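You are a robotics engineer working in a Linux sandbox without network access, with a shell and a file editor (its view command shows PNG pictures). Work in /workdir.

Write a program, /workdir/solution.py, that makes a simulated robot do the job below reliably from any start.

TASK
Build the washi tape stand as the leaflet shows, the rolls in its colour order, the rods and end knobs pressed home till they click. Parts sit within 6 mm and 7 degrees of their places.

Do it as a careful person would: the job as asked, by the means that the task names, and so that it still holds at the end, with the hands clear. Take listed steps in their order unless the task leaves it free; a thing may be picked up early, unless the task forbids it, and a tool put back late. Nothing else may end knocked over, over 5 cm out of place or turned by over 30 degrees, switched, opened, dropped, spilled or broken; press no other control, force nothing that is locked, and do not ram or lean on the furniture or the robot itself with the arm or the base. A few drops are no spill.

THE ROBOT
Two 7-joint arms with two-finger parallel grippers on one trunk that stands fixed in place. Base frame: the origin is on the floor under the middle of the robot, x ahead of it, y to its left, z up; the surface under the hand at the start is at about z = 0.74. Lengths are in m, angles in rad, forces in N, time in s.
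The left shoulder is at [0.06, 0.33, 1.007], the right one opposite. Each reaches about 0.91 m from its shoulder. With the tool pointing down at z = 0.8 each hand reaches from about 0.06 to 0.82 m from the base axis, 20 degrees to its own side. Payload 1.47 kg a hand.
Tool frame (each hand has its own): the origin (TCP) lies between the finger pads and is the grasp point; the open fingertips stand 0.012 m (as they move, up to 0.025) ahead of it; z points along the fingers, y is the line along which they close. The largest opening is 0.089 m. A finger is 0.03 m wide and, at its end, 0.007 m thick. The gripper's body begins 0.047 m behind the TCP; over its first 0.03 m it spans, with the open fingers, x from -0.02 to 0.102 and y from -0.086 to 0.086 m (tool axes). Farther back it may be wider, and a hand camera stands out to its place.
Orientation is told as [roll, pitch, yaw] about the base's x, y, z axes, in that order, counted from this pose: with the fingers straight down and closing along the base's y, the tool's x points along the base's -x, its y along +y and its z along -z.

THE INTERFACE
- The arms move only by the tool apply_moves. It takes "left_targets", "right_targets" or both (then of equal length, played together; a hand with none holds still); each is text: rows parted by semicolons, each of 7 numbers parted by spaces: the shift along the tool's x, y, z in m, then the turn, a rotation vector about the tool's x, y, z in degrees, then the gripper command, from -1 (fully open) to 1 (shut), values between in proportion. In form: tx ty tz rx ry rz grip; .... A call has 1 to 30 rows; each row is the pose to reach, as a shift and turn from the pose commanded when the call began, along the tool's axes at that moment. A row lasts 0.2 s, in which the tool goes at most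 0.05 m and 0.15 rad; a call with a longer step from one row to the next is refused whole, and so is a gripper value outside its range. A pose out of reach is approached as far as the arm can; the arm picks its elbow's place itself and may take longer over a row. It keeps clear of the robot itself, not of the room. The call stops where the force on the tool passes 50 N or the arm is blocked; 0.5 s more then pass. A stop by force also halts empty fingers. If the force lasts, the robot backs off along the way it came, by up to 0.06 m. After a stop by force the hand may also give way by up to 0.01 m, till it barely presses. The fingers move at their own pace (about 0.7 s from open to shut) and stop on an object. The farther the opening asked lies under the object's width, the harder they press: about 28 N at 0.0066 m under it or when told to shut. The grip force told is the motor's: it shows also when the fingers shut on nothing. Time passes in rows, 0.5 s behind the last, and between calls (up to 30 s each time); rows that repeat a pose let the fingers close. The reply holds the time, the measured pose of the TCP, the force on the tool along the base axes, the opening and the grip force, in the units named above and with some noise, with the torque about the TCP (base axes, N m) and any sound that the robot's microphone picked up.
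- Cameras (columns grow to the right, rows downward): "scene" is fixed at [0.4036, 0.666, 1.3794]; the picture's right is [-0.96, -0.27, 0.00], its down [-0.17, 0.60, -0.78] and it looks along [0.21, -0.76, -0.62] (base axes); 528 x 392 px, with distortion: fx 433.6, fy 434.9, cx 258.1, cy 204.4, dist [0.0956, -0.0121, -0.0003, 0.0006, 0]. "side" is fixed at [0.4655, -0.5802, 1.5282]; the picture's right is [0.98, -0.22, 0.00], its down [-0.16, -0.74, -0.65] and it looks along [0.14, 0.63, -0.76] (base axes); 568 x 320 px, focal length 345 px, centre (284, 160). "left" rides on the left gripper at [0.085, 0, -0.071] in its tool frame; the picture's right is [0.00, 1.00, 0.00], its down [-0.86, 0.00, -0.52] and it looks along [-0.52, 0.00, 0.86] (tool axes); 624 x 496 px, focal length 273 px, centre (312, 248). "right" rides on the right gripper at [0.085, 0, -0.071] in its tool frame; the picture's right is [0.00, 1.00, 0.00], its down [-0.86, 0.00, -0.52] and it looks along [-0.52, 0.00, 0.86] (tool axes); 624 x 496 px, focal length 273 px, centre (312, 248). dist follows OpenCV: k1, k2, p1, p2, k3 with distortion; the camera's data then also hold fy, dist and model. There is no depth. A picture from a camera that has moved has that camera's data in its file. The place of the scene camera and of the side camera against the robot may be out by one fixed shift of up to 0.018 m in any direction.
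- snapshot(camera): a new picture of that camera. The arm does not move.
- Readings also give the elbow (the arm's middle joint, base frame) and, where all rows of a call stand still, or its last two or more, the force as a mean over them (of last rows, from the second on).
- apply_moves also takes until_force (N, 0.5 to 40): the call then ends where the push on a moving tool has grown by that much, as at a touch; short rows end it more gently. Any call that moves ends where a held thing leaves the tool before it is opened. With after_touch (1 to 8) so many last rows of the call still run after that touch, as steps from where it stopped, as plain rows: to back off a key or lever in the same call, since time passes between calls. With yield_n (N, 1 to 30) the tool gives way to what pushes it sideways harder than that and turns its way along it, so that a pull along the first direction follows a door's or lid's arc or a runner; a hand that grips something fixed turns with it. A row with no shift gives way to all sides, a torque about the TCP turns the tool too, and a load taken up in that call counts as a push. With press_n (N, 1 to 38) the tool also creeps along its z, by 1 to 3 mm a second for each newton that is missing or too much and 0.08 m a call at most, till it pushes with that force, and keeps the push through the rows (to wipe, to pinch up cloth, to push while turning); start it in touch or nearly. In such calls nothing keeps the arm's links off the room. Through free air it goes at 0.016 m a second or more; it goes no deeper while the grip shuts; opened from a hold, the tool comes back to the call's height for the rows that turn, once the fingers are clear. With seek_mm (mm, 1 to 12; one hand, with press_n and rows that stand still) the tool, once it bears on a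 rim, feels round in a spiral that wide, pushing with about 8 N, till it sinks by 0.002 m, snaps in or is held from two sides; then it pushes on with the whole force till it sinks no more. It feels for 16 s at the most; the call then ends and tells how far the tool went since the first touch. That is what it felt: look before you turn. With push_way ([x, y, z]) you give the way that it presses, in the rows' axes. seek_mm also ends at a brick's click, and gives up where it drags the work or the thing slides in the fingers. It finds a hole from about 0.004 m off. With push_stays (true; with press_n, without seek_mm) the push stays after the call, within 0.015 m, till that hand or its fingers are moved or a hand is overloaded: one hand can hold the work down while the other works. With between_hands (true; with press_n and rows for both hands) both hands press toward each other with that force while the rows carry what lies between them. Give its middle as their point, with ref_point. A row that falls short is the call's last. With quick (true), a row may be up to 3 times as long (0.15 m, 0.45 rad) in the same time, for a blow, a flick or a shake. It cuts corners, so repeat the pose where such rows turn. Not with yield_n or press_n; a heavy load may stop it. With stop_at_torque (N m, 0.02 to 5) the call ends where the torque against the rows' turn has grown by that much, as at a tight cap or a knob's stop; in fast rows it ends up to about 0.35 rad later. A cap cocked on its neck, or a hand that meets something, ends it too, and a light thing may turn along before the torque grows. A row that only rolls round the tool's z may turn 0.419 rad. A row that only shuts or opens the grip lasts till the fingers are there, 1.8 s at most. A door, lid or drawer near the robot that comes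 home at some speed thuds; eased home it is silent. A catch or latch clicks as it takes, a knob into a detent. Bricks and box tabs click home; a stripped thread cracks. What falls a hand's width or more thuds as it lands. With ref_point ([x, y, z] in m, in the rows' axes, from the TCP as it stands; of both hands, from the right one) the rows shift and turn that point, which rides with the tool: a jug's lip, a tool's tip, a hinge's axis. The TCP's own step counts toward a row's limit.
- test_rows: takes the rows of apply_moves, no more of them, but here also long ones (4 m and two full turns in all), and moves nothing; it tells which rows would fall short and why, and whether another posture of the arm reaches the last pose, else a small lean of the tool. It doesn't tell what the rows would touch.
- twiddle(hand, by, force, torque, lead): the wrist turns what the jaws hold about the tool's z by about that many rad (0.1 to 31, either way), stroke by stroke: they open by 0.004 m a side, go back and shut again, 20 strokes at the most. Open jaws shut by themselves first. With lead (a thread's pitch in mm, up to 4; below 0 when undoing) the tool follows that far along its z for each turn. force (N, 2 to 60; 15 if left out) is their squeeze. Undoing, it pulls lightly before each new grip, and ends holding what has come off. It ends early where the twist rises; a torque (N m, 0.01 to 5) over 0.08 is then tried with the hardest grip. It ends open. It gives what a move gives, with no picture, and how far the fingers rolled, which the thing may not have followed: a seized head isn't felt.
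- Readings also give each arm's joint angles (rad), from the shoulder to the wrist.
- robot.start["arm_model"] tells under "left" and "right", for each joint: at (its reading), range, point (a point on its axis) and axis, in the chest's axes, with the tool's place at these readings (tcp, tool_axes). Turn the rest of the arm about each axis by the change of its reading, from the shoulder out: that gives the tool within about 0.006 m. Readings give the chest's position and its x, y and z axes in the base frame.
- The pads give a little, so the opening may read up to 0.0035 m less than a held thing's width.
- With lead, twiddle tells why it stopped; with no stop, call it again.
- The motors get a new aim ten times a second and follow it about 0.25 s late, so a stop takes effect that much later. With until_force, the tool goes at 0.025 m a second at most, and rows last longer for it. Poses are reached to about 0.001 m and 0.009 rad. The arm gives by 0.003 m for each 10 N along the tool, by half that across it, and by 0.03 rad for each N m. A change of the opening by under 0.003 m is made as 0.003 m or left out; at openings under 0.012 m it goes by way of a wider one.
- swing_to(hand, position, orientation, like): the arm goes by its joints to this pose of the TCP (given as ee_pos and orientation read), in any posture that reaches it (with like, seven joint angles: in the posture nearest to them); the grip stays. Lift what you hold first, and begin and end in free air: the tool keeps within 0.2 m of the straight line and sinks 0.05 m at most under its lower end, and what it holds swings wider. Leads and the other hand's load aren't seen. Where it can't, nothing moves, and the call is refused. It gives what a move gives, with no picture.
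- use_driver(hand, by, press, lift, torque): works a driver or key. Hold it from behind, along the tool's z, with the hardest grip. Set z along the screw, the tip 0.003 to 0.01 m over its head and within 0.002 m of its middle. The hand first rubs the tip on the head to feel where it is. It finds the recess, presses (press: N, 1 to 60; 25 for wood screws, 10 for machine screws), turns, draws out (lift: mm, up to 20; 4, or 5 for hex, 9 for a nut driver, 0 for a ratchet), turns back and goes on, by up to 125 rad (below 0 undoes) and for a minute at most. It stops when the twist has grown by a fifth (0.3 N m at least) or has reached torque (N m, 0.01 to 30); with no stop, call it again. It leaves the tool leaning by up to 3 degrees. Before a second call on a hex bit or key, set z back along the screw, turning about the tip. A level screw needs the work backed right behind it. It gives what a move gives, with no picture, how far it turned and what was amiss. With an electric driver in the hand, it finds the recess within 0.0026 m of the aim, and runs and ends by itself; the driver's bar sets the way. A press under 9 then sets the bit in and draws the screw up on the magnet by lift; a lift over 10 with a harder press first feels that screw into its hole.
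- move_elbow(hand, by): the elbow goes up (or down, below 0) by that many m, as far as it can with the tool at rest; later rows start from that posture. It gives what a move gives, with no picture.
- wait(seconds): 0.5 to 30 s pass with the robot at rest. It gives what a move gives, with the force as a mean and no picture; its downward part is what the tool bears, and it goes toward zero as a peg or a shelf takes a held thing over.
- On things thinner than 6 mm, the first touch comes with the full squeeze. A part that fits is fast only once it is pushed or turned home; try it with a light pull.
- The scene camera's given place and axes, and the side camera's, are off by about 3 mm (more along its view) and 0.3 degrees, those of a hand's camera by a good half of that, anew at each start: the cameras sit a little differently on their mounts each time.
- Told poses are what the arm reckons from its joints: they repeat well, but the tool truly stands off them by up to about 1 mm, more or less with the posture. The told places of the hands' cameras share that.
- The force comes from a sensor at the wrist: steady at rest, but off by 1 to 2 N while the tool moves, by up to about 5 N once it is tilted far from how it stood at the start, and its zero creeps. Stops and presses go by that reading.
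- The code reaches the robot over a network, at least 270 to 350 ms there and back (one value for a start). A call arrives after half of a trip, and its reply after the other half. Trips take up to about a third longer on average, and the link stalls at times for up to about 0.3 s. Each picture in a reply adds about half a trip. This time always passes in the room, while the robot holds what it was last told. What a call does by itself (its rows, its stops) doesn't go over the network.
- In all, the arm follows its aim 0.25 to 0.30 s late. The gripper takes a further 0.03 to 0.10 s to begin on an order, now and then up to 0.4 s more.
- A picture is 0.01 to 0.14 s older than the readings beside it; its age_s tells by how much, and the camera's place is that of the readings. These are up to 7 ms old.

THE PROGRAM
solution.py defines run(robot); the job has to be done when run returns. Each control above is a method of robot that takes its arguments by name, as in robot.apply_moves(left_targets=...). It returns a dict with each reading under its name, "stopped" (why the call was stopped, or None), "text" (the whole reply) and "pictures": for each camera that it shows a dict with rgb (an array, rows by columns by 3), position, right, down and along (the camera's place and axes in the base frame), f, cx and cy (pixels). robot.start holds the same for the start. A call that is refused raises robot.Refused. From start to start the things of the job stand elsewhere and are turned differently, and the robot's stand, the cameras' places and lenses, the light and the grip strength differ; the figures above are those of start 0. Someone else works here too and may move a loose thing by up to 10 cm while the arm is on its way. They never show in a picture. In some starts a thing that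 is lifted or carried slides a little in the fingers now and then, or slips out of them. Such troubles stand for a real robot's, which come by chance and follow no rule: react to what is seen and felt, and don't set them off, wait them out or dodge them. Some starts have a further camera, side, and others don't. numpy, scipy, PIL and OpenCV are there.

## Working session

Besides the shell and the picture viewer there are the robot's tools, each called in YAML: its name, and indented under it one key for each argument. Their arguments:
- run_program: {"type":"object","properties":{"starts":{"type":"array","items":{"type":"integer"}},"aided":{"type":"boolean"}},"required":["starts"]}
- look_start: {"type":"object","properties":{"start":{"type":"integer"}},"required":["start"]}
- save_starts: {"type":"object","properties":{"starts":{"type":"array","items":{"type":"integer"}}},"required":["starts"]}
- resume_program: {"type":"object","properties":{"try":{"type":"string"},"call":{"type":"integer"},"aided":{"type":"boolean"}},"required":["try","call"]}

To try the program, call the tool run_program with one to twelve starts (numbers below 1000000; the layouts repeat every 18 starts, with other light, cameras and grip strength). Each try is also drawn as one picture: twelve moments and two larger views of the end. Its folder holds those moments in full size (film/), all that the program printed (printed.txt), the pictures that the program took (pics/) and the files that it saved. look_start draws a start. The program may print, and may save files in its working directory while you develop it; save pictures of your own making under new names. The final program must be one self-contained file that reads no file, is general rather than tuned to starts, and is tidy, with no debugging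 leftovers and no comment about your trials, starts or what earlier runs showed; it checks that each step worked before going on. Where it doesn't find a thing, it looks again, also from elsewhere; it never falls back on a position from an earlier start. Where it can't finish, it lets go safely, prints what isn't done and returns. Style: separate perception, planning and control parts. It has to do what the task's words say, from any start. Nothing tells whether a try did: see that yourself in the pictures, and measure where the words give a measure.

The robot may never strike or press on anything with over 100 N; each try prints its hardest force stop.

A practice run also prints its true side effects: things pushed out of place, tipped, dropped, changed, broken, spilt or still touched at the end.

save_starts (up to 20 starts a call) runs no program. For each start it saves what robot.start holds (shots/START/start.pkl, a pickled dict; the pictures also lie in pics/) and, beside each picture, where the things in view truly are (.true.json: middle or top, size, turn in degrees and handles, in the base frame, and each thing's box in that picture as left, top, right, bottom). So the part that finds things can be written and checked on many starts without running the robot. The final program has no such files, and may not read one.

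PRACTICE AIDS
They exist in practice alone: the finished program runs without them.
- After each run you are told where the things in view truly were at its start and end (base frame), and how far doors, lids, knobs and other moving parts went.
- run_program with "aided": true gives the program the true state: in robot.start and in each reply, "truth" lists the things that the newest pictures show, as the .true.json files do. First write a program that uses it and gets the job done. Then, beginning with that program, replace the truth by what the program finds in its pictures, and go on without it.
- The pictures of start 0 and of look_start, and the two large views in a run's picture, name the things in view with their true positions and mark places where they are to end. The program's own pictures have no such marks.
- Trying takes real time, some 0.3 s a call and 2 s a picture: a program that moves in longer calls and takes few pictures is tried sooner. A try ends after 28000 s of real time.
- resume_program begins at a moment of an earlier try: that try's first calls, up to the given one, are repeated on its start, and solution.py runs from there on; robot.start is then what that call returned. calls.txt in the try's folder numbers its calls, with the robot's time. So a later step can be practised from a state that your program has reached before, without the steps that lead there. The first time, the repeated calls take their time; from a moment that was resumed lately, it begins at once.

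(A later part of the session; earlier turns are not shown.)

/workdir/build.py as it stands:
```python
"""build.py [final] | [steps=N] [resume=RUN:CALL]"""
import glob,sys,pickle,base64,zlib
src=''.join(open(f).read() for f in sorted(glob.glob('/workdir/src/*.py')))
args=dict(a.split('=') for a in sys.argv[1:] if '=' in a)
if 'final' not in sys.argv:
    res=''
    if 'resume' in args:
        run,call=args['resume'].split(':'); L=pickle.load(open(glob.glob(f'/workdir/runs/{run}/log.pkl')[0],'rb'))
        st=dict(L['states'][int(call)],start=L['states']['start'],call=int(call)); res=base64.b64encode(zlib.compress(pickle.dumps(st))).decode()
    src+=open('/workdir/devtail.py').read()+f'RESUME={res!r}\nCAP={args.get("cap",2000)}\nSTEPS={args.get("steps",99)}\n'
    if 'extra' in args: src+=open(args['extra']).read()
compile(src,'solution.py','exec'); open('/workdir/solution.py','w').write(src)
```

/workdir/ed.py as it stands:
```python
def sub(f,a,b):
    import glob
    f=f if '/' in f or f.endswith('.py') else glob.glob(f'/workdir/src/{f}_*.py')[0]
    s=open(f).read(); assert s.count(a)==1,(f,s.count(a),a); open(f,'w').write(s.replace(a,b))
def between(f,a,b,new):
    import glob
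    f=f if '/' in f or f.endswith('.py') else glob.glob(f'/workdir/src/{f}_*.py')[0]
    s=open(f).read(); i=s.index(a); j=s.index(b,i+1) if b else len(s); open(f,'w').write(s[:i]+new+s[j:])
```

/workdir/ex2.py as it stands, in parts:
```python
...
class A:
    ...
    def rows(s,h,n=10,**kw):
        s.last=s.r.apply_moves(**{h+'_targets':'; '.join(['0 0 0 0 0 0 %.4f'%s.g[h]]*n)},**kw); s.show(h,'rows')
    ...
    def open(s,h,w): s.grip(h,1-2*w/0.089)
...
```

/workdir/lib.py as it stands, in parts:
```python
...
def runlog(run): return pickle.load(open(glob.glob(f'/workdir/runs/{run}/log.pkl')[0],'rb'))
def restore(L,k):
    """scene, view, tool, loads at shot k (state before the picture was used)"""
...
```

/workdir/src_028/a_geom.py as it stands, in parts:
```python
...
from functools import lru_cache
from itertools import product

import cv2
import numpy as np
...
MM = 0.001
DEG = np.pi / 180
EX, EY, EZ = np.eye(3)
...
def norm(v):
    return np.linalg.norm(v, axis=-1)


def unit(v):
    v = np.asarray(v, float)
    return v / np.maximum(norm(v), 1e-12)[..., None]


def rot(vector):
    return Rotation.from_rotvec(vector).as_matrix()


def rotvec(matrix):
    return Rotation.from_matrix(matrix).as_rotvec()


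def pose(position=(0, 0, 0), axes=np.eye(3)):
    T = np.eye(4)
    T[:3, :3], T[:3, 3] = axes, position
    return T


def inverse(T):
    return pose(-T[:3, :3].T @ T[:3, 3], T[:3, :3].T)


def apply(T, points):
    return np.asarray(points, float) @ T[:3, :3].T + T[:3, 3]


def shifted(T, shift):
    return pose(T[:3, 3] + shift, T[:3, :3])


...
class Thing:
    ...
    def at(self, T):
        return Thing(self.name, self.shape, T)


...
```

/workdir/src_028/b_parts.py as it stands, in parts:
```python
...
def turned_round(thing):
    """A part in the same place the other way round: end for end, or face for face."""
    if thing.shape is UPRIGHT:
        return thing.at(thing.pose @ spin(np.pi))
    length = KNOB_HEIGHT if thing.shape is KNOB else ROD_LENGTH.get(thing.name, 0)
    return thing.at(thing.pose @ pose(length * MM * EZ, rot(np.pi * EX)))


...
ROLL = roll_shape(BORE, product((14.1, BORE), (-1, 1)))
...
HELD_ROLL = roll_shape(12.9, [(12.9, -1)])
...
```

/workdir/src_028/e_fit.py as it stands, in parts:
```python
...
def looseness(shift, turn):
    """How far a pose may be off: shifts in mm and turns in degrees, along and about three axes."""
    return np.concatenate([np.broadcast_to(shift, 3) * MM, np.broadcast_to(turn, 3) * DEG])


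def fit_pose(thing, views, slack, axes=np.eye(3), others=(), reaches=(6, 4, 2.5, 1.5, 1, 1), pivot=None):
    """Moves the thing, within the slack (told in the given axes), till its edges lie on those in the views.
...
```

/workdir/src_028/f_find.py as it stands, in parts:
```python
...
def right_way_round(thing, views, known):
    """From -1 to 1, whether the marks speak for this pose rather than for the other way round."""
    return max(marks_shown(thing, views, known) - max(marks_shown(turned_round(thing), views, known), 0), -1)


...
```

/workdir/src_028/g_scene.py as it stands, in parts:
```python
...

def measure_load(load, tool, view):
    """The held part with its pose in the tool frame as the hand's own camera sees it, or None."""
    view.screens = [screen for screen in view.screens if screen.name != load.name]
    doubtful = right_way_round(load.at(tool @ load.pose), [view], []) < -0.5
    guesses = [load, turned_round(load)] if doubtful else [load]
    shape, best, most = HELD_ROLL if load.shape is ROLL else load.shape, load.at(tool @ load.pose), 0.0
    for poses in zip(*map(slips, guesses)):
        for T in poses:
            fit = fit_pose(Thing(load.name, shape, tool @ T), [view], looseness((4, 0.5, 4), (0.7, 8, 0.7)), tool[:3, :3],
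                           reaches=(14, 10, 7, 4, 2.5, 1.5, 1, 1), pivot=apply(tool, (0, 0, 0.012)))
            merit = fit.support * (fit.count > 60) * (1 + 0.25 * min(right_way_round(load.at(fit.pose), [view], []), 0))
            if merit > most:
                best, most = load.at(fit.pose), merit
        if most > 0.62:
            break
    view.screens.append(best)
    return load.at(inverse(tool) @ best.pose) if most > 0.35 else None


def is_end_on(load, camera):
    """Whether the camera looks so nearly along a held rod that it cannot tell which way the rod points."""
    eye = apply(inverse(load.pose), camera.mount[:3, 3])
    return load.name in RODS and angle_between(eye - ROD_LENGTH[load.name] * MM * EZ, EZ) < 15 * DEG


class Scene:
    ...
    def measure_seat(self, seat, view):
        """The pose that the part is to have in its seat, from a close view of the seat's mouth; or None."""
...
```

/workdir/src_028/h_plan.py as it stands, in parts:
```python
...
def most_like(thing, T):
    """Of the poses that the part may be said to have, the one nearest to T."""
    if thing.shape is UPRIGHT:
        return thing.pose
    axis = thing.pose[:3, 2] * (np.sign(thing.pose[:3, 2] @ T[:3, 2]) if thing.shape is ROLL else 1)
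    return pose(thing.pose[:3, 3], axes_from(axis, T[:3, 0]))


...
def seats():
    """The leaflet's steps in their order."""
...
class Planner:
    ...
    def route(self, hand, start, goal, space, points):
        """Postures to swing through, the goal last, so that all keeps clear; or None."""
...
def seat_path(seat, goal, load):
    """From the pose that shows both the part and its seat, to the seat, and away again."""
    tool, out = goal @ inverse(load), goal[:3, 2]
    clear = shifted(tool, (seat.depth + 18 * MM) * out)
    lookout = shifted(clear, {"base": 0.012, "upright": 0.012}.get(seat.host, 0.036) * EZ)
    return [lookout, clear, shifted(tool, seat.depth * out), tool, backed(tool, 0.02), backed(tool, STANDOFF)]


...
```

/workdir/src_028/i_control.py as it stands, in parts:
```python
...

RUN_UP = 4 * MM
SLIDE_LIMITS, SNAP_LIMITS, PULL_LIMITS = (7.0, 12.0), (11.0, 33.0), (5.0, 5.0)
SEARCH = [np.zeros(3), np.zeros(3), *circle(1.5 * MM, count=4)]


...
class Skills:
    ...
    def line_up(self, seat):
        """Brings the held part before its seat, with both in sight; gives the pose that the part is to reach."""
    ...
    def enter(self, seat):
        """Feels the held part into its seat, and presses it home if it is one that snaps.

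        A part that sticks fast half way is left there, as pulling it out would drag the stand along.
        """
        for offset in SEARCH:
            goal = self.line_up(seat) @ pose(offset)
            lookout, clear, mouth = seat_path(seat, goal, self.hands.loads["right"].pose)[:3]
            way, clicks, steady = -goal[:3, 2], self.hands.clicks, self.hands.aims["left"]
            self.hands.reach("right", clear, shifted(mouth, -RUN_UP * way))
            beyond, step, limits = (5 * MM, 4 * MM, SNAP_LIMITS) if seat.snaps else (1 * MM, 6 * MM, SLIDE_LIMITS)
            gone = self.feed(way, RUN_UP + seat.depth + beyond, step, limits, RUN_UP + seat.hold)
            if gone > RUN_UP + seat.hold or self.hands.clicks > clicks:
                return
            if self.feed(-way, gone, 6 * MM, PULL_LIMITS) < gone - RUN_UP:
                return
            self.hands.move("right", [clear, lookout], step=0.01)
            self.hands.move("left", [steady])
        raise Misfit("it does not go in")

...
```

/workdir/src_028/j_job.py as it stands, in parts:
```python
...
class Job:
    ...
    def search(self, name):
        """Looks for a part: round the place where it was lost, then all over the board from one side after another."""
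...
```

View /workdir/v/a.png

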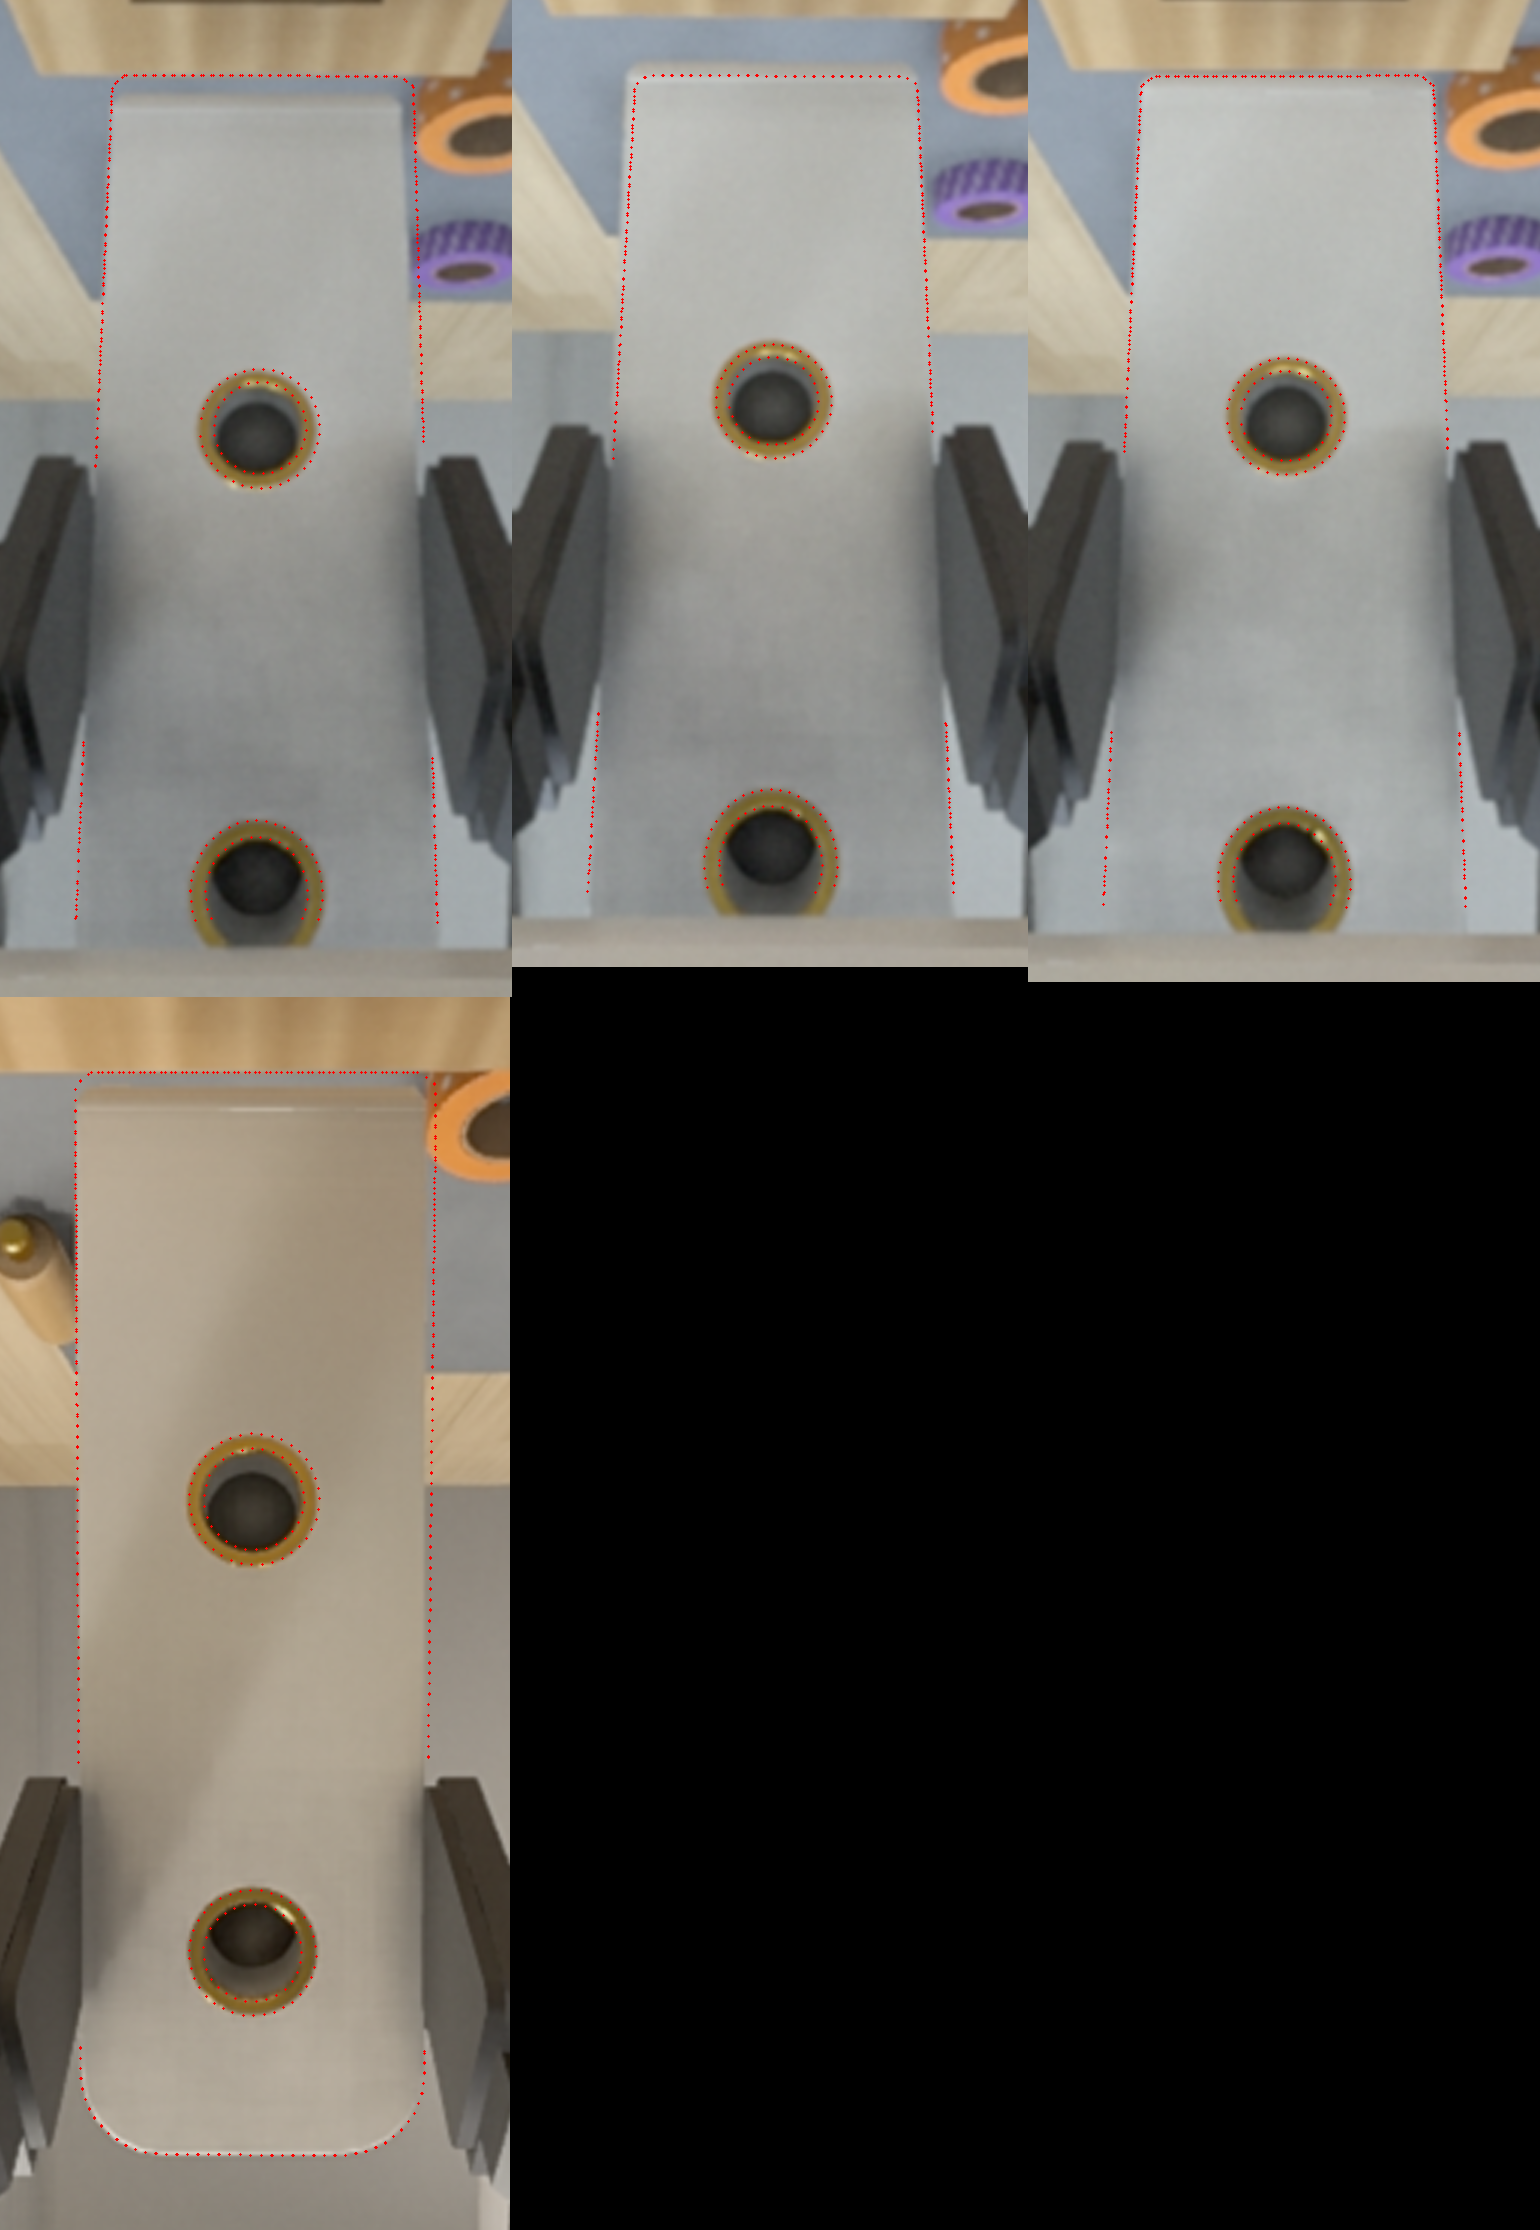

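```bash
cd /workdir; cat > t45.py <<'E'
from lib import *
import re
def vec(s): return np.array(list(map(float,s.split())))
data=[]
for f in sorted(glob.glob(f'runs/{sys.argv[1]}*/log.txt')):
    T=open(f).read().split('\n'); cur=None; run=f.split('/')[1]; L=runlog(run)
    for l in T:
        if l.startswith('enter'): cur=l[6:]
        if l.startswith('release') or l.startswith('lay_down'): cur=None
        if l.startswith('take'): shots=[]
        if not cur: continue
        if l.strip().startswith('shot'): rows=[]; shots.append(int(l.split()[1]))
        m=re.search(r'R\[(.*?)\] e\[(.*?)\] o\S+ F\[(.*?)\]',l); ml=re.search(r'L\[(.*?)\]',l)
        if m: rows.append((vec(m.group(1)),vec(m.group(2)),vec(m.group(3)),ml and vec(ml.group(1)),'snap' in l))
        if 'feed gone' in l and float(l.split()[5])>16 and float(l.split()[3])>(11 if 'rod' in cur or 'knob' in cur else 18) or 'feed gone' in l and any(r[4] for r in rows):
            data.append(dict(run=run,part=cur,shots=shots[:],rows=rows,s=[L['shots'][k] for k in shots],start=L['states']['start'])); cur=None
pickle.dump(data,open('data/entries.pkl','wb'))
print(len(data))
E
python3 t45.py '02[78]'; cat > t46.py <<'E'
from lib import *
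import lib
np.set_printoptions(precision=1,suppress=True,linewidth=220)
D=pickle.load(open('data/entries.pkl','rb'))
def ev(parts,ml,show=1.5):
  out=[]; t0=time.time()
  for d in D:
    if not any(p in d['part'] for p in parts.split(',')): continue
    seat=next(s for s in seats() if s.part==d['part']); nominal=d['s'][0]['state']['loads']['right'][1]; res=[]
    L=dict(shots=d['s'],states=dict(start=d['start'])); prev=nominal
    for k in range(len(d['s'])):
        sc,view,H,shot=restore(L,k); load=ml(H.loads['right'].at(prev),shot.tool,view); prev=load.pose
        res.append((load,getattr(ml,'most',0)))
    goal=sc.measure_seat(seat,view); r=d['rows']; z=r[-1]
    end=(z[0]-((z[3]-r[1][3])*(1,1,0) if z[3] is not None else 0))
    for k,(load,most) in enumerate(res):
        g=goal if seat.host=='base' else most_like(load.at(goal),shot.tool@load.pose)
        # where the nose would be, with the tool as it ended
        tool=g@inverse(res[-1][0].pose); tool[:3,3]=end*MM
        need=(apply(tool@load.pose,[0,0,seat.nose])-apply(g,[0,0,seat.nose]))*1000; need-= (need@g[:3,2])*g[:3,2]
        dt=rotvec(load.pose[:3,:3]@nominal[:3,:3].T)/DEG
        out.append((*need,dt[1]))
        if norm(need-np.median(np.array(out)[:,:3],0))>show or len(res)>1 and show<2: print('  ',d['run'][4:],d['part'],d['shots'][k],'need',need,'turn %.1f'%dt[1],'sup %.2f'%most)
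  out=np.array(out); print(parts,len(out),'median',np.median(out,0),'sd',out.std(0),'mad',np.abs(out-np.median(out,0)).mean(0).round(2).tolist(),'t/shot %.2f'%((time.time()-t0)/len(out)))
if __name__=='__main__':
  for p in sys.argv[1:]: ev(p,measure_load)
E
OMP_NUM_THREADS=1 python3 t46.py upright "short rod" "long rod" knob
```

```text
322
   start101 upright 9 need [-1.2 -2.6  0. ] turn 1.2 sup 0.00
   start101 upright 10 need [0.2 3.7 0. ] turn -1.2 sup 0.00
   start101 upright 11 need [-0.6 -0.5  0. ] turn 0.3 sup 0.00
   start111 upright 11 need [-0.3 -0.3  0. ] turn -0.2 sup 0.00
   start111 upright 12 need [-0.3 -0.3  0. ] turn -0.2 sup 0.00
   start112 upright 9 need [-0.9 -5.   0. ] turn 3.4 sup 0.00
   start112 upright 10 need [-0.6  4.6 -0. ] turn -1.5 sup 0.00
   start112 upright 11 need [-0.  -0.8  0. ] turn 1.3 sup 0.00
   start112 upright 12 need [-1.4 -7.6  0. ] turn 5.0 sup 0.00
   start112 upright 13 need [-0.7  3.3 -0. ] turn -0.5 sup 0.00
   start112 upright 14 need [-0.1 -0.6  0. ] turn 1.3 sup 0.00
upright 31 median [-0.6 -0.4 -0.   0.2] sd [0.4 2.1 0.  1.2] mad [0.35, 1.08, 0.0, 0.62] t/shot 0.28
   start102 short rod 20 need [-0.1  0.   1.9] turn 0.9 sup 0.00
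   start102 short rod 21 need [-0.2  0.   1.6] turn 1.4 sup 0.00
   start102 short rod 22 need [-0.1  0.   1.7] turn 1.5 sup 0.00
   start105 short rod 20 need [-0.2  0.   1.2] turn 0.6 sup 0.00
   start105 short rod 21 need [-0.2  0.   1.1] turn 1.1 sup 0.00
   start108 short rod 22 need [-1.6 -0.   1.9] turn -0.0 sup 0.00
   start108 short rod 23 need [-1.9 -0.   2. ] turn 0.0 sup 0.00
   start108 short rod 24 need [-0.9 -0.   0.8] turn 1.2 sup 0.00
   start109 short rod 20 need [-0.6 -0.  -0.2] turn -6.7 sup 0.00
   start110 short rod 19 need [-0.6 -0.   1.3] turn 0.9 sup 0.00
   start110 short rod 20 need [-0.5 -0.   1.2] turn 1.1 sup 0.00
   start110 short rod 21 need [-0.5 -0.   1.1] turn 1.2 sup 0.00
   start113 short rod 16 need [-0.2 -0.  -1.5] turn -0.0 sup 0.00
   start115 short rod 27 need [-0.5 -0.   5.5] turn -0.3 sup 0.00
   start115 short rod 28 need [-0.3 -0.   6.7] turn -1.2 sup 0.00
   start115 short rod 29 need [-0.6 -0.   2. ] turn 2.3 sup 0.00
   start116 short rod 18 need [ 0.6 -0.   2.2] turn 0.6 sup 0.00
   start116 short rod 19 need [ 0.6 -0.   2.3] turn 0.7 sup 0.00
   start117 short rod 26 need [-0.3 -0.   3.5] turn -0.0 sup 0.00
   start117 short rod 27 need [-0.4 -0.   2.1] turn 0.9 sup 0.00
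   start117 short rod 28 need [-0.1 -0.   3.4] turn 0.1 sup 0.00
   start117 short rod 29 need [-0.3 -0.   1.7] turn 1.5 sup 0.00
   start119 short rod 23 need [-0.5 -0.   3.7] turn -0.8 sup 0.00
   start119 short rod 24 need [-0.3 -0.   2.1] turn 0.4 sup 0.00
short rod 37 median [-0.3 -0.   1.7  0.6] sd [0.5 0.  1.4 1.4] mad [0.32, 0.0, 0.85, 0.67] t/shot 0.28
   start102 long rod 13 need [-0.2 -0.   2.1] turn 0.0 sup 0.00
   start102 long rod 14 need [-0.3 -0.   2.1] turn 0.0 sup 0.00
   start111 long rod 16 need [-0.7 -0.   2.6] turn 0.2 sup 0.00
   start111 long rod 17 need [-0.7 -0.   2.2] turn 0.6 sup 0.00
   start122 long rod 15 need [-0.7  0.   2.9] turn -0.1 sup 0.00
   start122 long rod 16 need [-0.6  0.   2.6] turn 0.2 sup 0.00
   start122 long rod 17 need [-0.7  0.   2.5] turn 0.3 sup 0.00
long rod 27 median [-0.4 -0.   1.9  0. ] sd [0.3 0.  0.5 0.4] mad [0.27, 0.0, 0.42, 0.28] t/shot 0.35
knob 46 median [-0.   0.   1.3 -0.2] sd [0.4 0.  0.4 0.4] mad [0.34, 0.0, 0.28, 0.29] t/shot 0.55
```

```bash
cd /workdir; cat > t49.py <<'E'
from t46 import *
def make(turns,shifts,fine=(4,2.5,1.5,1,1),sure=0.9):
  def ml(load, tool, view):
    view.screens = [screen for screen in view.screens if screen.name != load.name]
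    doubtful = right_way_round(load.at(tool @ load.pose), [view], []) < -0.5
    guesses = [load, turned_round(load)] if doubtful else [load]
    shape = HELD_ROLL if load.shape is ROLL else load.shape
    def fitted(T, reaches):
        fit = fit_pose(Thing(load.name, shape, T), [view], looseness((4, 0.5, 4), (0.7, 8, 0.7)), tool[:3, :3], reaches=reaches, pivot=apply(tool, (0, 0, 0.012)))
        return fit.support * (fit.count > 60) * (1 + 0.25 * min(right_way_round(load.at(fit.pose), [view], []), 0)), fit.pose
    fits=[]
    for poses in zip(*map(slips, guesses)):
        fits += [fitted(tool @ T, (14, 10, 7, 4, 2.5, 1.5, 1, 1)) for T in poses]
        if max(f[0] for f in fits) > 0.62: break
    most, T = max(fits, key=lambda f: f[0])
    if most<sure:
        c=apply(T,shape.centre); sight=unit(c-view.pose[:3,3])
        starts=[tool@load.pose]+[pose(c+s*MM*sight,rot(t*DEG*tool[:3,1]))@pose(-c)@T for t in turns for s in shifts if t or s]
        fits+=[fitted(S,fine) for S in starts]
    most, T = max(fits, key=lambda f: f[0]); ml.most=most
    view.screens.append(load.at(T))
    return load.at(inverse(tool) @ T)
  return ml
if __name__=='__main__':
  ml=make(eval(sys.argv[1]),eval(sys.argv[2]))
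  for p in sys.argv[3:]: ev(p,ml)
E
OMP_NUM_THREADS=1 python3 t49.py "(0,-3,3)" "(0,-3,3)" upright "short rod" > o1.txt &
OMP_NUM_THREADS=1 python3 t49.py "(0,-3,3)" "(0,-3,3)" "long rod" knob > o2.txt; wait; cat o1.txt o2.txt
```

```text
   start101 upright 9 need [-0.5  0.5  0. ] turn -0.1 sup 0.88
   start101 upright 10 need [-0.6  0.   0. ] turn 0.1 sup 0.85
   start101 upright 11 need [-0.6 -0.4  0. ] turn 0.4 sup 0.87
   start111 upright 11 need [-0.3 -0.3  0. ] turn -0.2 sup 0.86
   start111 upright 12 need [-0.3 -0.3  0. ] turn -0.2 sup 0.85
   start112 upright 9 need [ 0.1  0.9 -0. ] turn 0.4 sup 0.86
   start112 upright 10 need [-0.   0.6 -0. ] turn 0.7 sup 0.87
   start112 upright 11 need [-0.1 -1.   0. ] turn 1.4 sup 0.77
   start112 upright 12 need [-0.2 -0.4  0. ] turn 1.2 sup 0.87
   start112 upright 13 need [-0.3 -0.9  0. ] turn 1.7 sup 0.86
   start112 upright 14 need [-0.3 -0.6  0. ] turn 1.3 sup 0.84
upright 31 median [-0.5 -0.3 -0.   0.2] sd [0.4 0.5 0.  0.5] mad [0.32, 0.35, 0.0, 0.33] t/shot 0.44
   start102 short rod 20 need [-0.1  0.   1.9] turn 0.9 sup 0.86
   start102 short rod 21 need [-0.1  0.   1.5] turn 1.4 sup 0.86
   start102 short rod 22 need [-0.1  0.   1.6] turn 1.4 sup 0.86
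   start105 short rod 20 need [-0.2  0.   1.2] turn 0.6 sup 0.91
   start105 short rod 21 need [-0.2  0.   1.1] turn 1.1 sup 0.88
   start108 short rod 22 need [-0.9 -0.   1.1] turn 0.7 sup 0.85
   start108 short rod 23 need [-0.9 -0.   0.8] turn 1.1 sup 0.89
   start108 short rod 24 need [-0.9 -0.   0.8] turn 1.2 sup 0.89
   start109 short rod 20 need [-0.6 -0.  -0.9] turn -7.5 sup 0.64
   start110 short rod 19 need [-0.6 -0.   1.4] turn 1.0 sup 0.88
   start110 short rod 20 need [-0.6 -0.   1.3] turn 1.1 sup 0.84
   start110 short rod 21 need [-0.5 -0.   1. ] turn 1.1 sup 0.85
   start115 short rod 27 need [-0.6 -0.   4. ] turn 0.7 sup 0.85
   start115 short rod 28 need [-0.6 -0.   4. ] turn 0.6 sup 0.83
   start115 short rod 29 need [-0.6 -0.   1.9] turn 2.3 sup 0.84
   start116 short rod 18 need [ 0.6 -0.   2.3] turn 0.6 sup 0.79
   start116 short rod 19 need [ 0.6 -0.   2.4] turn 0.7 sup 0.79
   start117 short rod 26 need [-0.3 -0.   2.1] turn 1.1 sup 0.83
   start117 short rod 27 need [-0.4 -0.   2. ] turn 0.9 sup 0.83
   start117 short rod 28 need [-0.3 -0.   1.8] turn 1.2 sup 0.83
   start117 short rod 29 need [-0.4 -0.   1.6] turn 1.5 sup 0.82
   start119 short rod 23 need [-0.3 -0.   1.9] turn 0.5 sup 0.84
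   start119 short rod 24 need [-0.3 -0.   1.9] turn 0.5 sup 0.82
short rod 37 median [-0.3 -0.   1.5  0.7] sd [0.4 0.  0.8 1.5] mad [0.27, 0.0, 0.56, 0.59] t/shot 0.41
   start102 long rod 13 need [-0.2 -0.   2. ] turn 0.0 sup 0.87
   start102 long rod 14 need [-0.3 -0.   2. ] turn -0.0 sup 0.85
   start111 long rod 16 need [-0.8 -0.   2.5] turn 0.1 sup 0.81
   start111 long rod 17 need [-0.7 -0.   2.2] turn 0.5 sup 0.82
   start122 long rod 15 need [-0.6  0.   2.9] turn -0.2 sup 0.78
   start122 long rod 16 need [-0.6  0.   2.6] turn 0.2 sup 0.77
   start122 long rod 17 need [-0.7  0.   2.5] turn 0.3 sup 0.78
long rod 27 median [-0.4 -0.   1.8  0. ] sd [0.3 0.  0.5 0.4] mad [0.27, 0.0, 0.41, 0.28] t/shot 0.48
   start107 second knob 61 need [-1.1  0.  -0.1] turn -3.3 sup 0.85
   start116 second knob 65 need [ 0.7 -0.  -0.4] turn -3.5 sup 0.80
knob 46 median [-0.   0.   1.2 -0.3] sd [0.4 0.  0.6 1.4] mad [0.34, 0.0, 0.45, 0.9] t/shot 0.60
```

```bash
cd /workdir; cp -r src src_028b; cat > e10.py <<'E'
from ed import *
between('g','def measure_load(','def is_end_on(','''def jostled(thing, eye, hinge):
    """Poses close to the thing's that look much the same from the eye: nearer, farther, or turned about the hinge."""
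    for farther, turn in product((0, -3, 3), repeat=2):
        moved = thing.centre + farther * MM * unit(thing.centre - eye)
        yield pose(moved, rot(turn * DEG * hinge)) @ pose(-thing.centre) @ thing.pose


def measure_load(load, tool, view):
    """The held part with its pose in the tool frame as the hand's own camera sees it, or None."""
    def merit_and_pose(T, reaches):
        fit = fit_pose(Thing(load.name, HELD_ROLL if load.shape is ROLL else load.shape, T), [view],
                       looseness((4, 0.5, 4), (0.7, 8, 0.7)), tool[:3, :3], reaches=reaches, pivot=apply(tool, (0, 0, 0.012)))
        return fit.support * (fit.count > 60) * (1 + 0.25 * min(right_way_round(load.at(fit.pose), [view], []), 0)), fit.pose

    view.screens = [screen for screen in view.screens if screen.name != load.name]
    doubtful = right_way_round(load.at(tool @ load.pose), [view], []) < -0.5
    best = 0.0, tool @ load.pose
    for poses in zip(*map(slips, [load, turned_round(load)] if doubtful else [load])):
        best = max(best, *(merit_and_pose(tool @ T, (14, 10, 7, 4, 2.5, 1.5, 1, 1)) for T in poses), key=itemgetter(0))
        if best[0] > 0.62:
            break
    # An edge in the background may have caught the fit, so it is tried again from close by.
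    close_by = [tool @ load.pose, *jostled(load.at(best[1]), view.pose[:3, 3], tool[:3, 1])]
    rival = max((merit_and_pose(T, (4, 2.5, 1.5, 1, 1)) for T in close_by), key=itemgetter(0))
    merit, T = rival if rival[0] > best[0] + 0.05 else best
    view.screens.append(load.at(T))
    return load.at(inverse(tool) @ T) if merit > 0.35 else None


''')
sub('a','from itertools import product\n','from itertools import product\nfrom operator import itemgetter\n')
E
cat ed.py; python3 e10.py; grep -n "def is_end_on" src/g_scene.py
OMP_NUM_THREADS=1 python3 t46.py upright "short rod" knob red,orange > o1.txt &
OMP_NUM_THREADS=1 python3 t46.py yellow,green,blue,purple pink,teal,black > o2.txt; wait; cat o1.txt o2.txt
```

```text
def sub(f,a,b):
    import glob
    f=f if '/' in f or f.endswith('.py') else glob.glob(f'/workdir/src/{f}_*.py')[0]
    s=open(f).read(); assert s.count(a)==1,(f,s.count(a),a); open(f,'w').write(s.replace(a,b))
def between(f,a,b,new):
    import glob
    f=f if '/' in f or f.endswith('.py') else glob.glob(f'/workdir/src/{f}_*.py')[0]
    s=open(f).read(); i=s.index(a); j=s.index(b,i+1) if b else len(s); open(f,'w').write(s[:i]+new+s[j:])
90:def is_end_on(load, camera):
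   start101 upright 9 need [-0.6  0.5  0. ] turn -0.1 sup 0.00
   start101 upright 10 need [-0.6 -0.1  0. ] turn 0.1 sup 0.00
   start101 upright 11 need [-0.6 -0.5  0. ] turn 0.3 sup 0.00
   start111 upright 11 need [-0.3 -0.3  0. ] turn -0.2 sup 0.00
   start111 upright 12 need [-0.3 -0.3  0. ] turn -0.2 sup 0.00
   start112 upright 9 need [ 0.1  1.  -0. ] turn 0.4 sup 0.00
   start112 upright 10 need [-0.   0.6 -0. ] turn 0.7 sup 0.00
   start112 upright 11 need [-0.1 -1.   0. ] turn 1.4 sup 0.00
   start112 upright 12 need [-0.1 -0.4  0. ] turn 1.2 sup 0.00
   start112 upright 13 need [-0.3 -0.9  0. ] turn 1.8 sup 0.00
   start112 upright 14 need [-0.3 -0.6  0. ] turn 1.3 sup 0.00
upright 31 median [-0.5 -0.3 -0.   0.2] sd [0.4 0.4 0.  0.5] mad [0.32, 0.35, 0.0, 0.33] t/shot 0.48
   start102 short rod 20 need [-0.1  0.   1.9] turn 0.9 sup 0.00
   start102 short rod 21 need [-0.2  0.   1.6] turn 1.4 sup 0.00
   start102 short rod 22 need [-0.1  0.   1.7] turn 1.5 sup 0.00
   start105 short rod 20 need [-0.2  0.   1.2] turn 0.6 sup 0.00
   start105 short rod 21 need [-0.2  0.   1.1] turn 1.1 sup 0.00
   start108 short rod 22 need [-0.9 -0.   1.1] turn 0.7 sup 0.00
   start108 short rod 23 need [-0.9 -0.   0.8] turn 1.1 sup 0.00
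   start108 short rod 24 need [-0.9 -0.   0.8] turn 1.2 sup 0.00
   start110 short rod 19 need [-0.6 -0.   1.3] turn 0.9 sup 0.00
   start110 short rod 20 need [-0.5 -0.   1.2] turn 1.1 sup 0.00
   start110 short rod 21 need [-0.5 -0.   1.1] turn 1.2 sup 0.00
   start115 short rod 27 need [-0.6 -0.   4. ] turn 0.7 sup 0.00
   start115 short rod 28 need [-0.6 -0.   4. ] turn 0.6 sup 0.00
   start115 short rod 29 need [-0.6 -0.   1.9] turn 2.3 sup 0.00
   start116 short rod 18 need [ 0.6 -0.   2.2] turn 0.6 sup 0.00
   start116 short rod 19 need [ 0.6 -0.   2.3] turn 0.7 sup 0.00
   start117 short rod 26 need [-0.3 -0.   2.1] turn 1.1 sup 0.00
   start117 short rod 27 need [-0.3 -0.   2.1] turn 0.9 sup 0.00
   start117 short rod 28 need [-0.3 -0.   1.8] turn 1.3 sup 0.00
   start117 short rod 29 need [-0.4 -0.   1.6] turn 1.5 sup 0.00
   start119 short rod 23 need [-0.3 -0.   1.9] turn 0.5 sup 0.00
   start119 short rod 24 need [-0.3 -0.   2.1] turn 0.4 sup 0.00
short rod 37 median [-0.3 -0.   1.6  0.8] sd [0.4 0.  0.8 1.4] mad [0.28, 0.0, 0.54, 0.57] t/shot 0.46
knob 46 median [-0.   0.   1.3 -0.2] sd [0.4 0.  0.4 0.4] mad [0.34, 0.0, 0.28, 0.29] t/shot 0.66
   start102 red 24 need [-0.5 -0.  -6. ] turn -0.9 sup 0.00
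   start102 red 25 need [-0.5 -0.  -6. ] turn -0.9 sup 0.00
   start102 orange 29 need [ 1.4 -0.  -2.7] turn -1.1 sup 0.00
   start102 orange 30 need [ 1.4 -0.  -2.7] turn -1.5 sup 0.00
   start104 red 22 need [ 0.2 -0.  -5.4] turn -1.7 sup 0.00
   start104 red 23 need [ 0.2 -0.  -5.4] turn -1.5 sup 0.00
   start104 red 24 need [ 0.2 -0.  -5.7] turn 0.6 sup 0.00
   start105 red 23 need [-0.5 -0.  -3.5] turn -0.3 sup 0.00
   start105 red 24 need [-0.5 -0.  -3.5] turn -0.5 sup 0.00
   start106 red 20 need [-0.3 -0.  -4.8] turn -0.8 sup 0.00
   start106 red 21 need [-0.3 -0.  -4.8] turn -0.7 sup 0.00
   start106 orange 25 need [-0.4  0.  -4.4] turn -1.3 sup 0.00
   start106 orange 26 need [-0.4  0.  -4.4] turn -1.5 sup 0.00
   start107 red 26 need [ 0.3 -0.  -0.3] turn -2.3 sup 0.00
   start108 orange 43 need [-0.  -0.   0.9] turn -1.1 sup 0.00
   start109 red 22 need [-0.1  0.  -0.1] turn -1.5 sup 0.00
   start110 red 23 need [ 0.3  0.  -0.5] turn -1.3 sup 0.00
   start110 orange 29 need [-1.  -0.  -3.6] turn -0.8 sup 0.00
   start110 orange 30 need [-1.  -0.  -3.6] turn -1.4 sup 0.00
   start111 red 22 need [ 0.2 -0.  -0.6] turn -0.6 sup 0.00
   start111 orange 26 need [-0.1 -0.  -3.9] turn -1.2 sup 0.00
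   start111 orange 27 need [-0.1 -0.  -3.9] turn -1.5 sup 0.00
   start112 red 25 need [ 0.1 -0.   0.2] turn -0.4 sup 0.00
   start112 orange 29 need [-0.2  0.  -0.2] turn -0.7 sup 0.00
   start113 red 18 need [ 0.1 -0.   0.3] turn -1.7 sup 0.00
   start113 orange 22 need [-0.3  0.   0. ] turn -1.1 sup 0.00
   start114 red 21 need [ 0.   0.  -0.4] turn -0.7 sup 0.00
   start114 orange 24 need [-0.2 -0.  -0.2] turn -1.8 sup 0.00
   start115 red 31 need [-0.1  0.  -0.2] turn -0.5 sup 0.00
red,orange 55 median [-0.1 -0.  -0.6 -1.1] sd [0.4 0.  2.  1. ] mad [0.3, 0.0, 1.56, 0.58] t/shot 0.45
   start100 yellow 27 need [ 0.4 -0.  -4. ] turn -1.5 sup 0.00
   start100 yellow 28 need [ 0.4 -0.  -4.1] turn -1.7 sup 0.00
   start100 green 31 need [ 0.4 -0.  -0.2] turn 1.6 sup 0.00
   start100 blue 34 need [-0.1  0.  -1.1] turn -0.3 sup 0.00
   start102 yellow 34 need [ 0.5  0.  -5.2] turn -1.5 sup 0.00
   start102 yellow 35 need [ 0.5  0.  -5.2] turn -1.5 sup 0.00
   start104 blue 37 need [ 0.3 -0.  -0.2] turn -0.7 sup 0.00
   start105 yellow 31 need [-0.3  0.  -3.8] turn -1.0 sup 0.00
   start105 yellow 32 need [-0.3  0.  -3.8] turn -1.3 sup 0.00
   start105 blue 39 need [-0.1  0.   0.3] turn -1.4 sup 0.00
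   start105 purple 43 need [ 0.3 -0.  -2.6] turn -0.2 sup 0.00
   start105 purple 44 need [ 0.3 -0.  -2.6] turn -1.2 sup 0.00
   start105 purple 45 need [ 0.3 -0.  -2.9] turn 1.9 sup 0.00
   start106 yellow 29 need [-0.2  0.  -4.7] turn -1.6 sup 0.00
   start106 yellow 30 need [-0.2  0.  -4.7] turn -1.3 sup 0.00
   start108 yellow 46 need [-0.2 -0.   1.1] turn -1.2 sup 0.00
   start108 green 55 need [-0.8 -0.1  1.4] turn -0.2 sup 0.00
   start108 blue 58 need [-0.5 -0.   0.3] turn -0.1 sup 0.00
   start109 yellow 29 need [-0.8  0.  -3.8] turn -1.2 sup 0.00
   start109 yellow 30 need [-0.8  0.  -3.8] turn -1.5 sup 0.00
   start110 yellow 33 need [-0.5 -0.  -3.6] turn -1.2 sup 0.00
   start110 yellow 34 need [-0.5 -0.  -3.6] turn -1.6 sup 0.00
   start110 blue 40 need [ 0.3  0.  -0.2] turn -0.3 sup 0.00
   start112 green 35 need [-0.4  0.   0.8] turn -0.1 sup 0.00
   start112 purple 42 need [-0.4  0.  -0.1] turn -0.4 sup 0.00
   start113 yellow 25 need [-0.1  0.  -0. ] turn 3.7 sup 0.00
   start113 purple 36 need [-0.7  0.  -0.1] turn -0.7 sup 0.00
   start114 purple 37 need [0.3 0.  0.6] turn -0.2 sup 0.00
   start117 blue 44 need [-0.  -0.   0.4] turn -0.4 sup 0.00
yellow,green,blue,purple 100 median [-0.1  0.  -0.3 -0.8] sd [0.3 0.  1.5 1.4] mad [0.28, 0.0, 1.04, 0.76] t/shot 0.50
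   start100 black 47 need [-0.2 -0.  -1.7] turn -0.9 sup 0.00
   start100 black 48 need [-0.1 -0.  -2.7] turn 2.2 sup 0.00
   start101 black 46 need [-0.2  0.   0.7] turn -1.1 sup 0.00
   start102 black 60 need [-1.4  0.   1. ] turn -0.6 sup 0.00
   start104 black 52 need [-0.4  0.   0.5] turn -0.7 sup 0.00
   start105 black 54 need [-0.5  0.   0.7] turn -0.2 sup 0.00
   start108 black 71 need [0.1 0.  0.5] turn -0.5 sup 0.00
   start109 black 49 need [ 0.2 -0.   0. ] turn -0.8 sup 0.00
   start110 pink 47 need [-0.7 -0.  -2.9] turn -0.8 sup 0.00
   start110 pink 48 need [-0.7 -0.  -2.9] turn -0.7 sup 0.00
   start111 black 49 need [ 0.3 -0.   0.4] turn -0.7 sup 0.00
   start112 pink 45 need [-0.1  0.  -0.2] turn -1.2 sup 0.00
   start112 teal 48 need [ 0.2 -0.  -0.2] turn -0.7 sup 0.00
   start113 black 45 need [-0.3  0.  -0.1] turn -1.6 sup 0.00
   start114 teal 43 need [0.1 0.  0.3] turn -2.6 sup 0.00
pink,teal,black 71 median [-0.1 -0.  -0.4 -0.9] sd [0.3 0.  1.  1.2] mad [0.25, 0.0, 0.82, 0.64] t/shot 0.50
```

```bash
cd /workdir; python3 - <<'E'
from ed import *
sub('h','{"base": 0.012, "upright": 0.012}','{"base": 0.012, "upright": 0.018}')
sub('i','RUN_UP = 4 * MM\n','RUN_UP = 4 * MM\n# The hand dips under a firm push, so parts that snap are aimed this much high.\nDIP = 1 * MM\n')
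sub('i','goal = self.line_up(seat) @ pose(offset)','goal = shifted(self.line_up(seat) @ pose(offset), seat.snaps * DIP * EZ)')
E
grep -B12 -A12 "no clear way" runs/028_start112/log.txt | cut -c1-260 | head -80;  grep -B8 -A10 "no clear way" runs/028_start118/log.txt | cut -c1-260; grep -c REFUSED runs/028*/log.txt; grep -c "route.*none" runs/02[78]*/log.txt | grep -v ":0"
```

```text
   170 323s swing R[444.6 231.0 841.7] e[-0.6 -0.0 -0.1] o38.7 F[-0.8 -1.7 -0.6] q[1.04 0.81 0.10 1.29 -0.65 1.05 -1.41] dq0.05  
   shot 21 right
  -> find short rod True [1.04] [491.2 221.2 761.0] moved[0.5 4.0 0.0]
  -> find first knob True [0.96] [527.4 158.5 757.0] moved[-0.3 1.6 -0.0]
   173 330s apply R[477.6 225.6 780.3] e[0.4 -0.1 0.3] o38.7 F[-1.1 -1.3 -0.7]   
   174 332s apply R[477.6 225.3 780.0] e[0.4 -0.4 -0.0] o23.9 F[-1.0 -1.5 -0.9]   
   175 334s apply R[476.6 225.8 839.9] e[-0.6 0.1 -0.1] o23.9 F[-1.0 -1.6 -1.1]   
  -> take right short rod True cost 3.8 open 38 cpu1.1
   REFUSED right from [1.021 0.857 0.065 1.216 -0.614 1.054 -1.459] to [0.534 0.626 -0.173 1.117 0.390 0.947 1.026] [721.4 14.5 1053.2] other [-0.653 -0.339 0.002 2.059 0.000 1.422 1.702] right hand would fall short: row 1 (row 1: joint 7 at its end (1 is at t
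   176 338s swing R[656.1 -26.1 949.4] e[0.5 -0.2 -0.1] o23.9 F[-0.9 -1.1 -1.1] q[0.62 0.61 -0.08 1.30 -0.29 1.11 -0.14] dq0.00  
   REFUSED right from [0.623 0.613 -0.080 1.300 -0.290 1.114 -0.145] to [0.394 0.695 0.046 1.363 0.493 0.752 1.639] [696.2 23.5 911.6] other [-0.653 -0.339 0.002 2.059 0.000 1.422 1.702] every row is in reach
  -> route right none cpu4.3
!!  Setback('the right arm has no clear way')
regroup short rod
== MOUNT short rod after call 176
   REFUSED right from [0.623 0.613 -0.080 1.300 -0.290 1.114 -0.145] to [0.697 0.738 -0.403 1.332 0.851 0.876 1.479] [696.2 23.5 911.6] other [-0.653 -0.339 0.002 2.059 0.000 1.422 1.702] every row is in reach
  -> route right none cpu4.6
!!  Setback('the right arm has no clear way')
regroup short rod
== MOUNT short rod after call 176
  -> route right 3 pieces cpu0.2
   177 351s swing R[606.9 -92.5 908.8] e[0.3 -0.5 -0.3] o23.9 F[-0.8 -0.1 -0.7] q[0.34 0.59 0.19 1.40 -0.29 1.31 0.44] dq0.02  
   178 353s swing R[645.2 -23.0 870.5] e[0.1 0.7 -0.2] o23.9 F[0.1 0.1 -0.2] q[0.11 0.74 0.51 1.38 -0.33 1.02 1.27] dq0.04  
   179 355s swing R[696.1 24.2 911.9] e[-0.1 0.7 0.3] o23.9 F[0.6 0.3 0.1] q[-0.14 0.88 0.84 1.37 -0.35 0.72 2.09] dq0.07  
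hold 0.125
   180 357s apply L[360.0 560.1 1079.6] e[-0.0 0.1 -0.4] o70.4 F[0.0 -0.1 0.2]   
   181 360s swing L[700.7 154.7 936.2] e[0.0 -0.5 -0.1] o70.4 F[-0.4 0.6 0.4] q[0.03 0.68 0.00 1.33 0.84 1.25 1.27] dq0.01  
   shot 22 left
  -> measure_stand base d[-0.6 2.4 0.0] t[0.0 0.0 -0.2] s0.67 n407 cpu0.1
   184 366s apply L[700.1 108.4 887.0] e[0.1 0.2 0.2] o70.4 F[-0.3 0.2 0.4]   
  -> shows_mounted green True cpu0.1
== MOUNT blue after call 234
fetch blue 0.125
take right blue
   235 481s apply R[448.0 -105.6 871.4] e[-0.5 0.1 -0.6] o58.5 F[-0.7 0.0 -2.0]   
   236 483s swing R[399.2 -113.3 860.3] e[-0.2 0.5 -0.3] o58.5 F[-0.5 -0.2 -0.7] q[0.42 0.00 0.06 2.37 0.26 0.88 1.25] dq0.14  
   237 486s swing R[229.6 -91.7 827.2] e[0.2 -0.2 -0.2] o58.5 F[0.3 -0.3 -0.5] q[0.88 0.02 0.52 2.57 -0.70 1.17 2.65] dq0.53  
  -> route right none cpu4.2
!!  Setback('the right arm has no clear way')
regroup blue
== MOUNT blue after call 237
fetch blue 0.125
take right blue
   238 493s apply R[229.6 -91.7 827.2] e[0.2 -0.2 -0.2] o58.5 F[0.1 -0.2 -0.4]   
   239 494s swing R[181.9 -126.2 817.8] e[0.0 0.4 -0.3] o58.5 F[-0.1 0.4 0.5] q[0.89 0.05 0.55 2.56 -0.47 1.27 2.54] dq0.17  
   240 496s swing R[254.6 -76.2 827.6] e[0.8 0.3 0.2] o58.5 F[0.0 0.1 0.3] q[1.56 0.25 -0.34 2.26 -0.38 1.31 2.71] dq0.03  
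   shot 32 right
  -> find blue True [0.85] [269.5 -130.1 756.5] moved[-0.2 -0.6 -0.0]
   243 502s apply R[267.6 -124.6 777.5] e[-0.2 -0.1 -0.4] o58.5 F[-0.1 0.3 0.3]   
runs/028_start112/log.txt:3
runs/028_start113/log.txt:0
runs/028_start114/log.txt:0
runs/028_start115/log.txt:0
runs/028_start116/log.txt:0
runs/028_start117/log.txt:0
runs/028_start118/log.txt:0
runs/028_start119/log.txt:0
runs/028_start120/log.txt:0
runs/028_start121/log.txt:0
runs/028_start122/log.txt:0
runs/028_start123/log.txt:0
runs/028_start112/log.txt:2
runs/028_start118/log.txt:1
```

```bash
cd /workdir; cat > unused.py <<'E'
import ast,glob,collections
src=''.join(open(f).read() for f in sorted(glob.glob('/workdir/src/*.py'))); t=ast.parse(src)
used=collections.Counter()
for n in ast.walk(t):
    if isinstance(n,ast.Name) and isinstance(n.ctx,ast.Load): used[n.id]+=1
    if isinstance(n,ast.Attribute) and isinstance(n.ctx,ast.Load): used[n.attr]+=1
for n in ast.walk(t):
    if isinstance(n,(ast.FunctionDef,ast.ClassDef)) and not used[n.name] and not n.name.startswith('__'): print('def',n.name)
    if isinstance(n,ast.Name) and isinstance(n.ctx,ast.Store) and not used[n.id] and n.id!='_': print('var',n.id,n.lineno)
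    if isinstance(n,ast.Attribute) and isinstance(n.ctx,ast.Store) and not used[n.attr]: print('attr',n.attr)
    if isinstance(n,ast.alias) and not used[(n.asname or n.name)]: print('import',n.name)
for f in ast.walk(t):
    if isinstance(f,ast.FunctionDef):
        loc={x.id for x in ast.walk(f) if isinstance(x,ast.Name) and isinstance(x.ctx,ast.Load)}
        for a in f.args.args:
            if a.arg not in loc and a.arg!='self': print('arg',f.name,a.arg)
        for x in ast.walk(f):
            if isinstance(x,ast.Name) and isinstance(x.ctx,ast.Store) and x.id not in loc and x.id!='_': print('local',f.name,x.id)
print('longest',sorted(map(len,src.split('\n')))[-8:],'over120',sum(len(l)>120 for l in src.split('\n')),'lines',src.count('\n'))
E
python3 unused.py; python3 build.py cap=2600; rm -rf src_029; cp -r src src_029
```

```text
def turn_between
def run
var score 753
var score 757
local candidates_on score
local candidates_on score
longest [129, 130, 131, 133, 134, 136, 136, 136] over120 53 lines 2297
```

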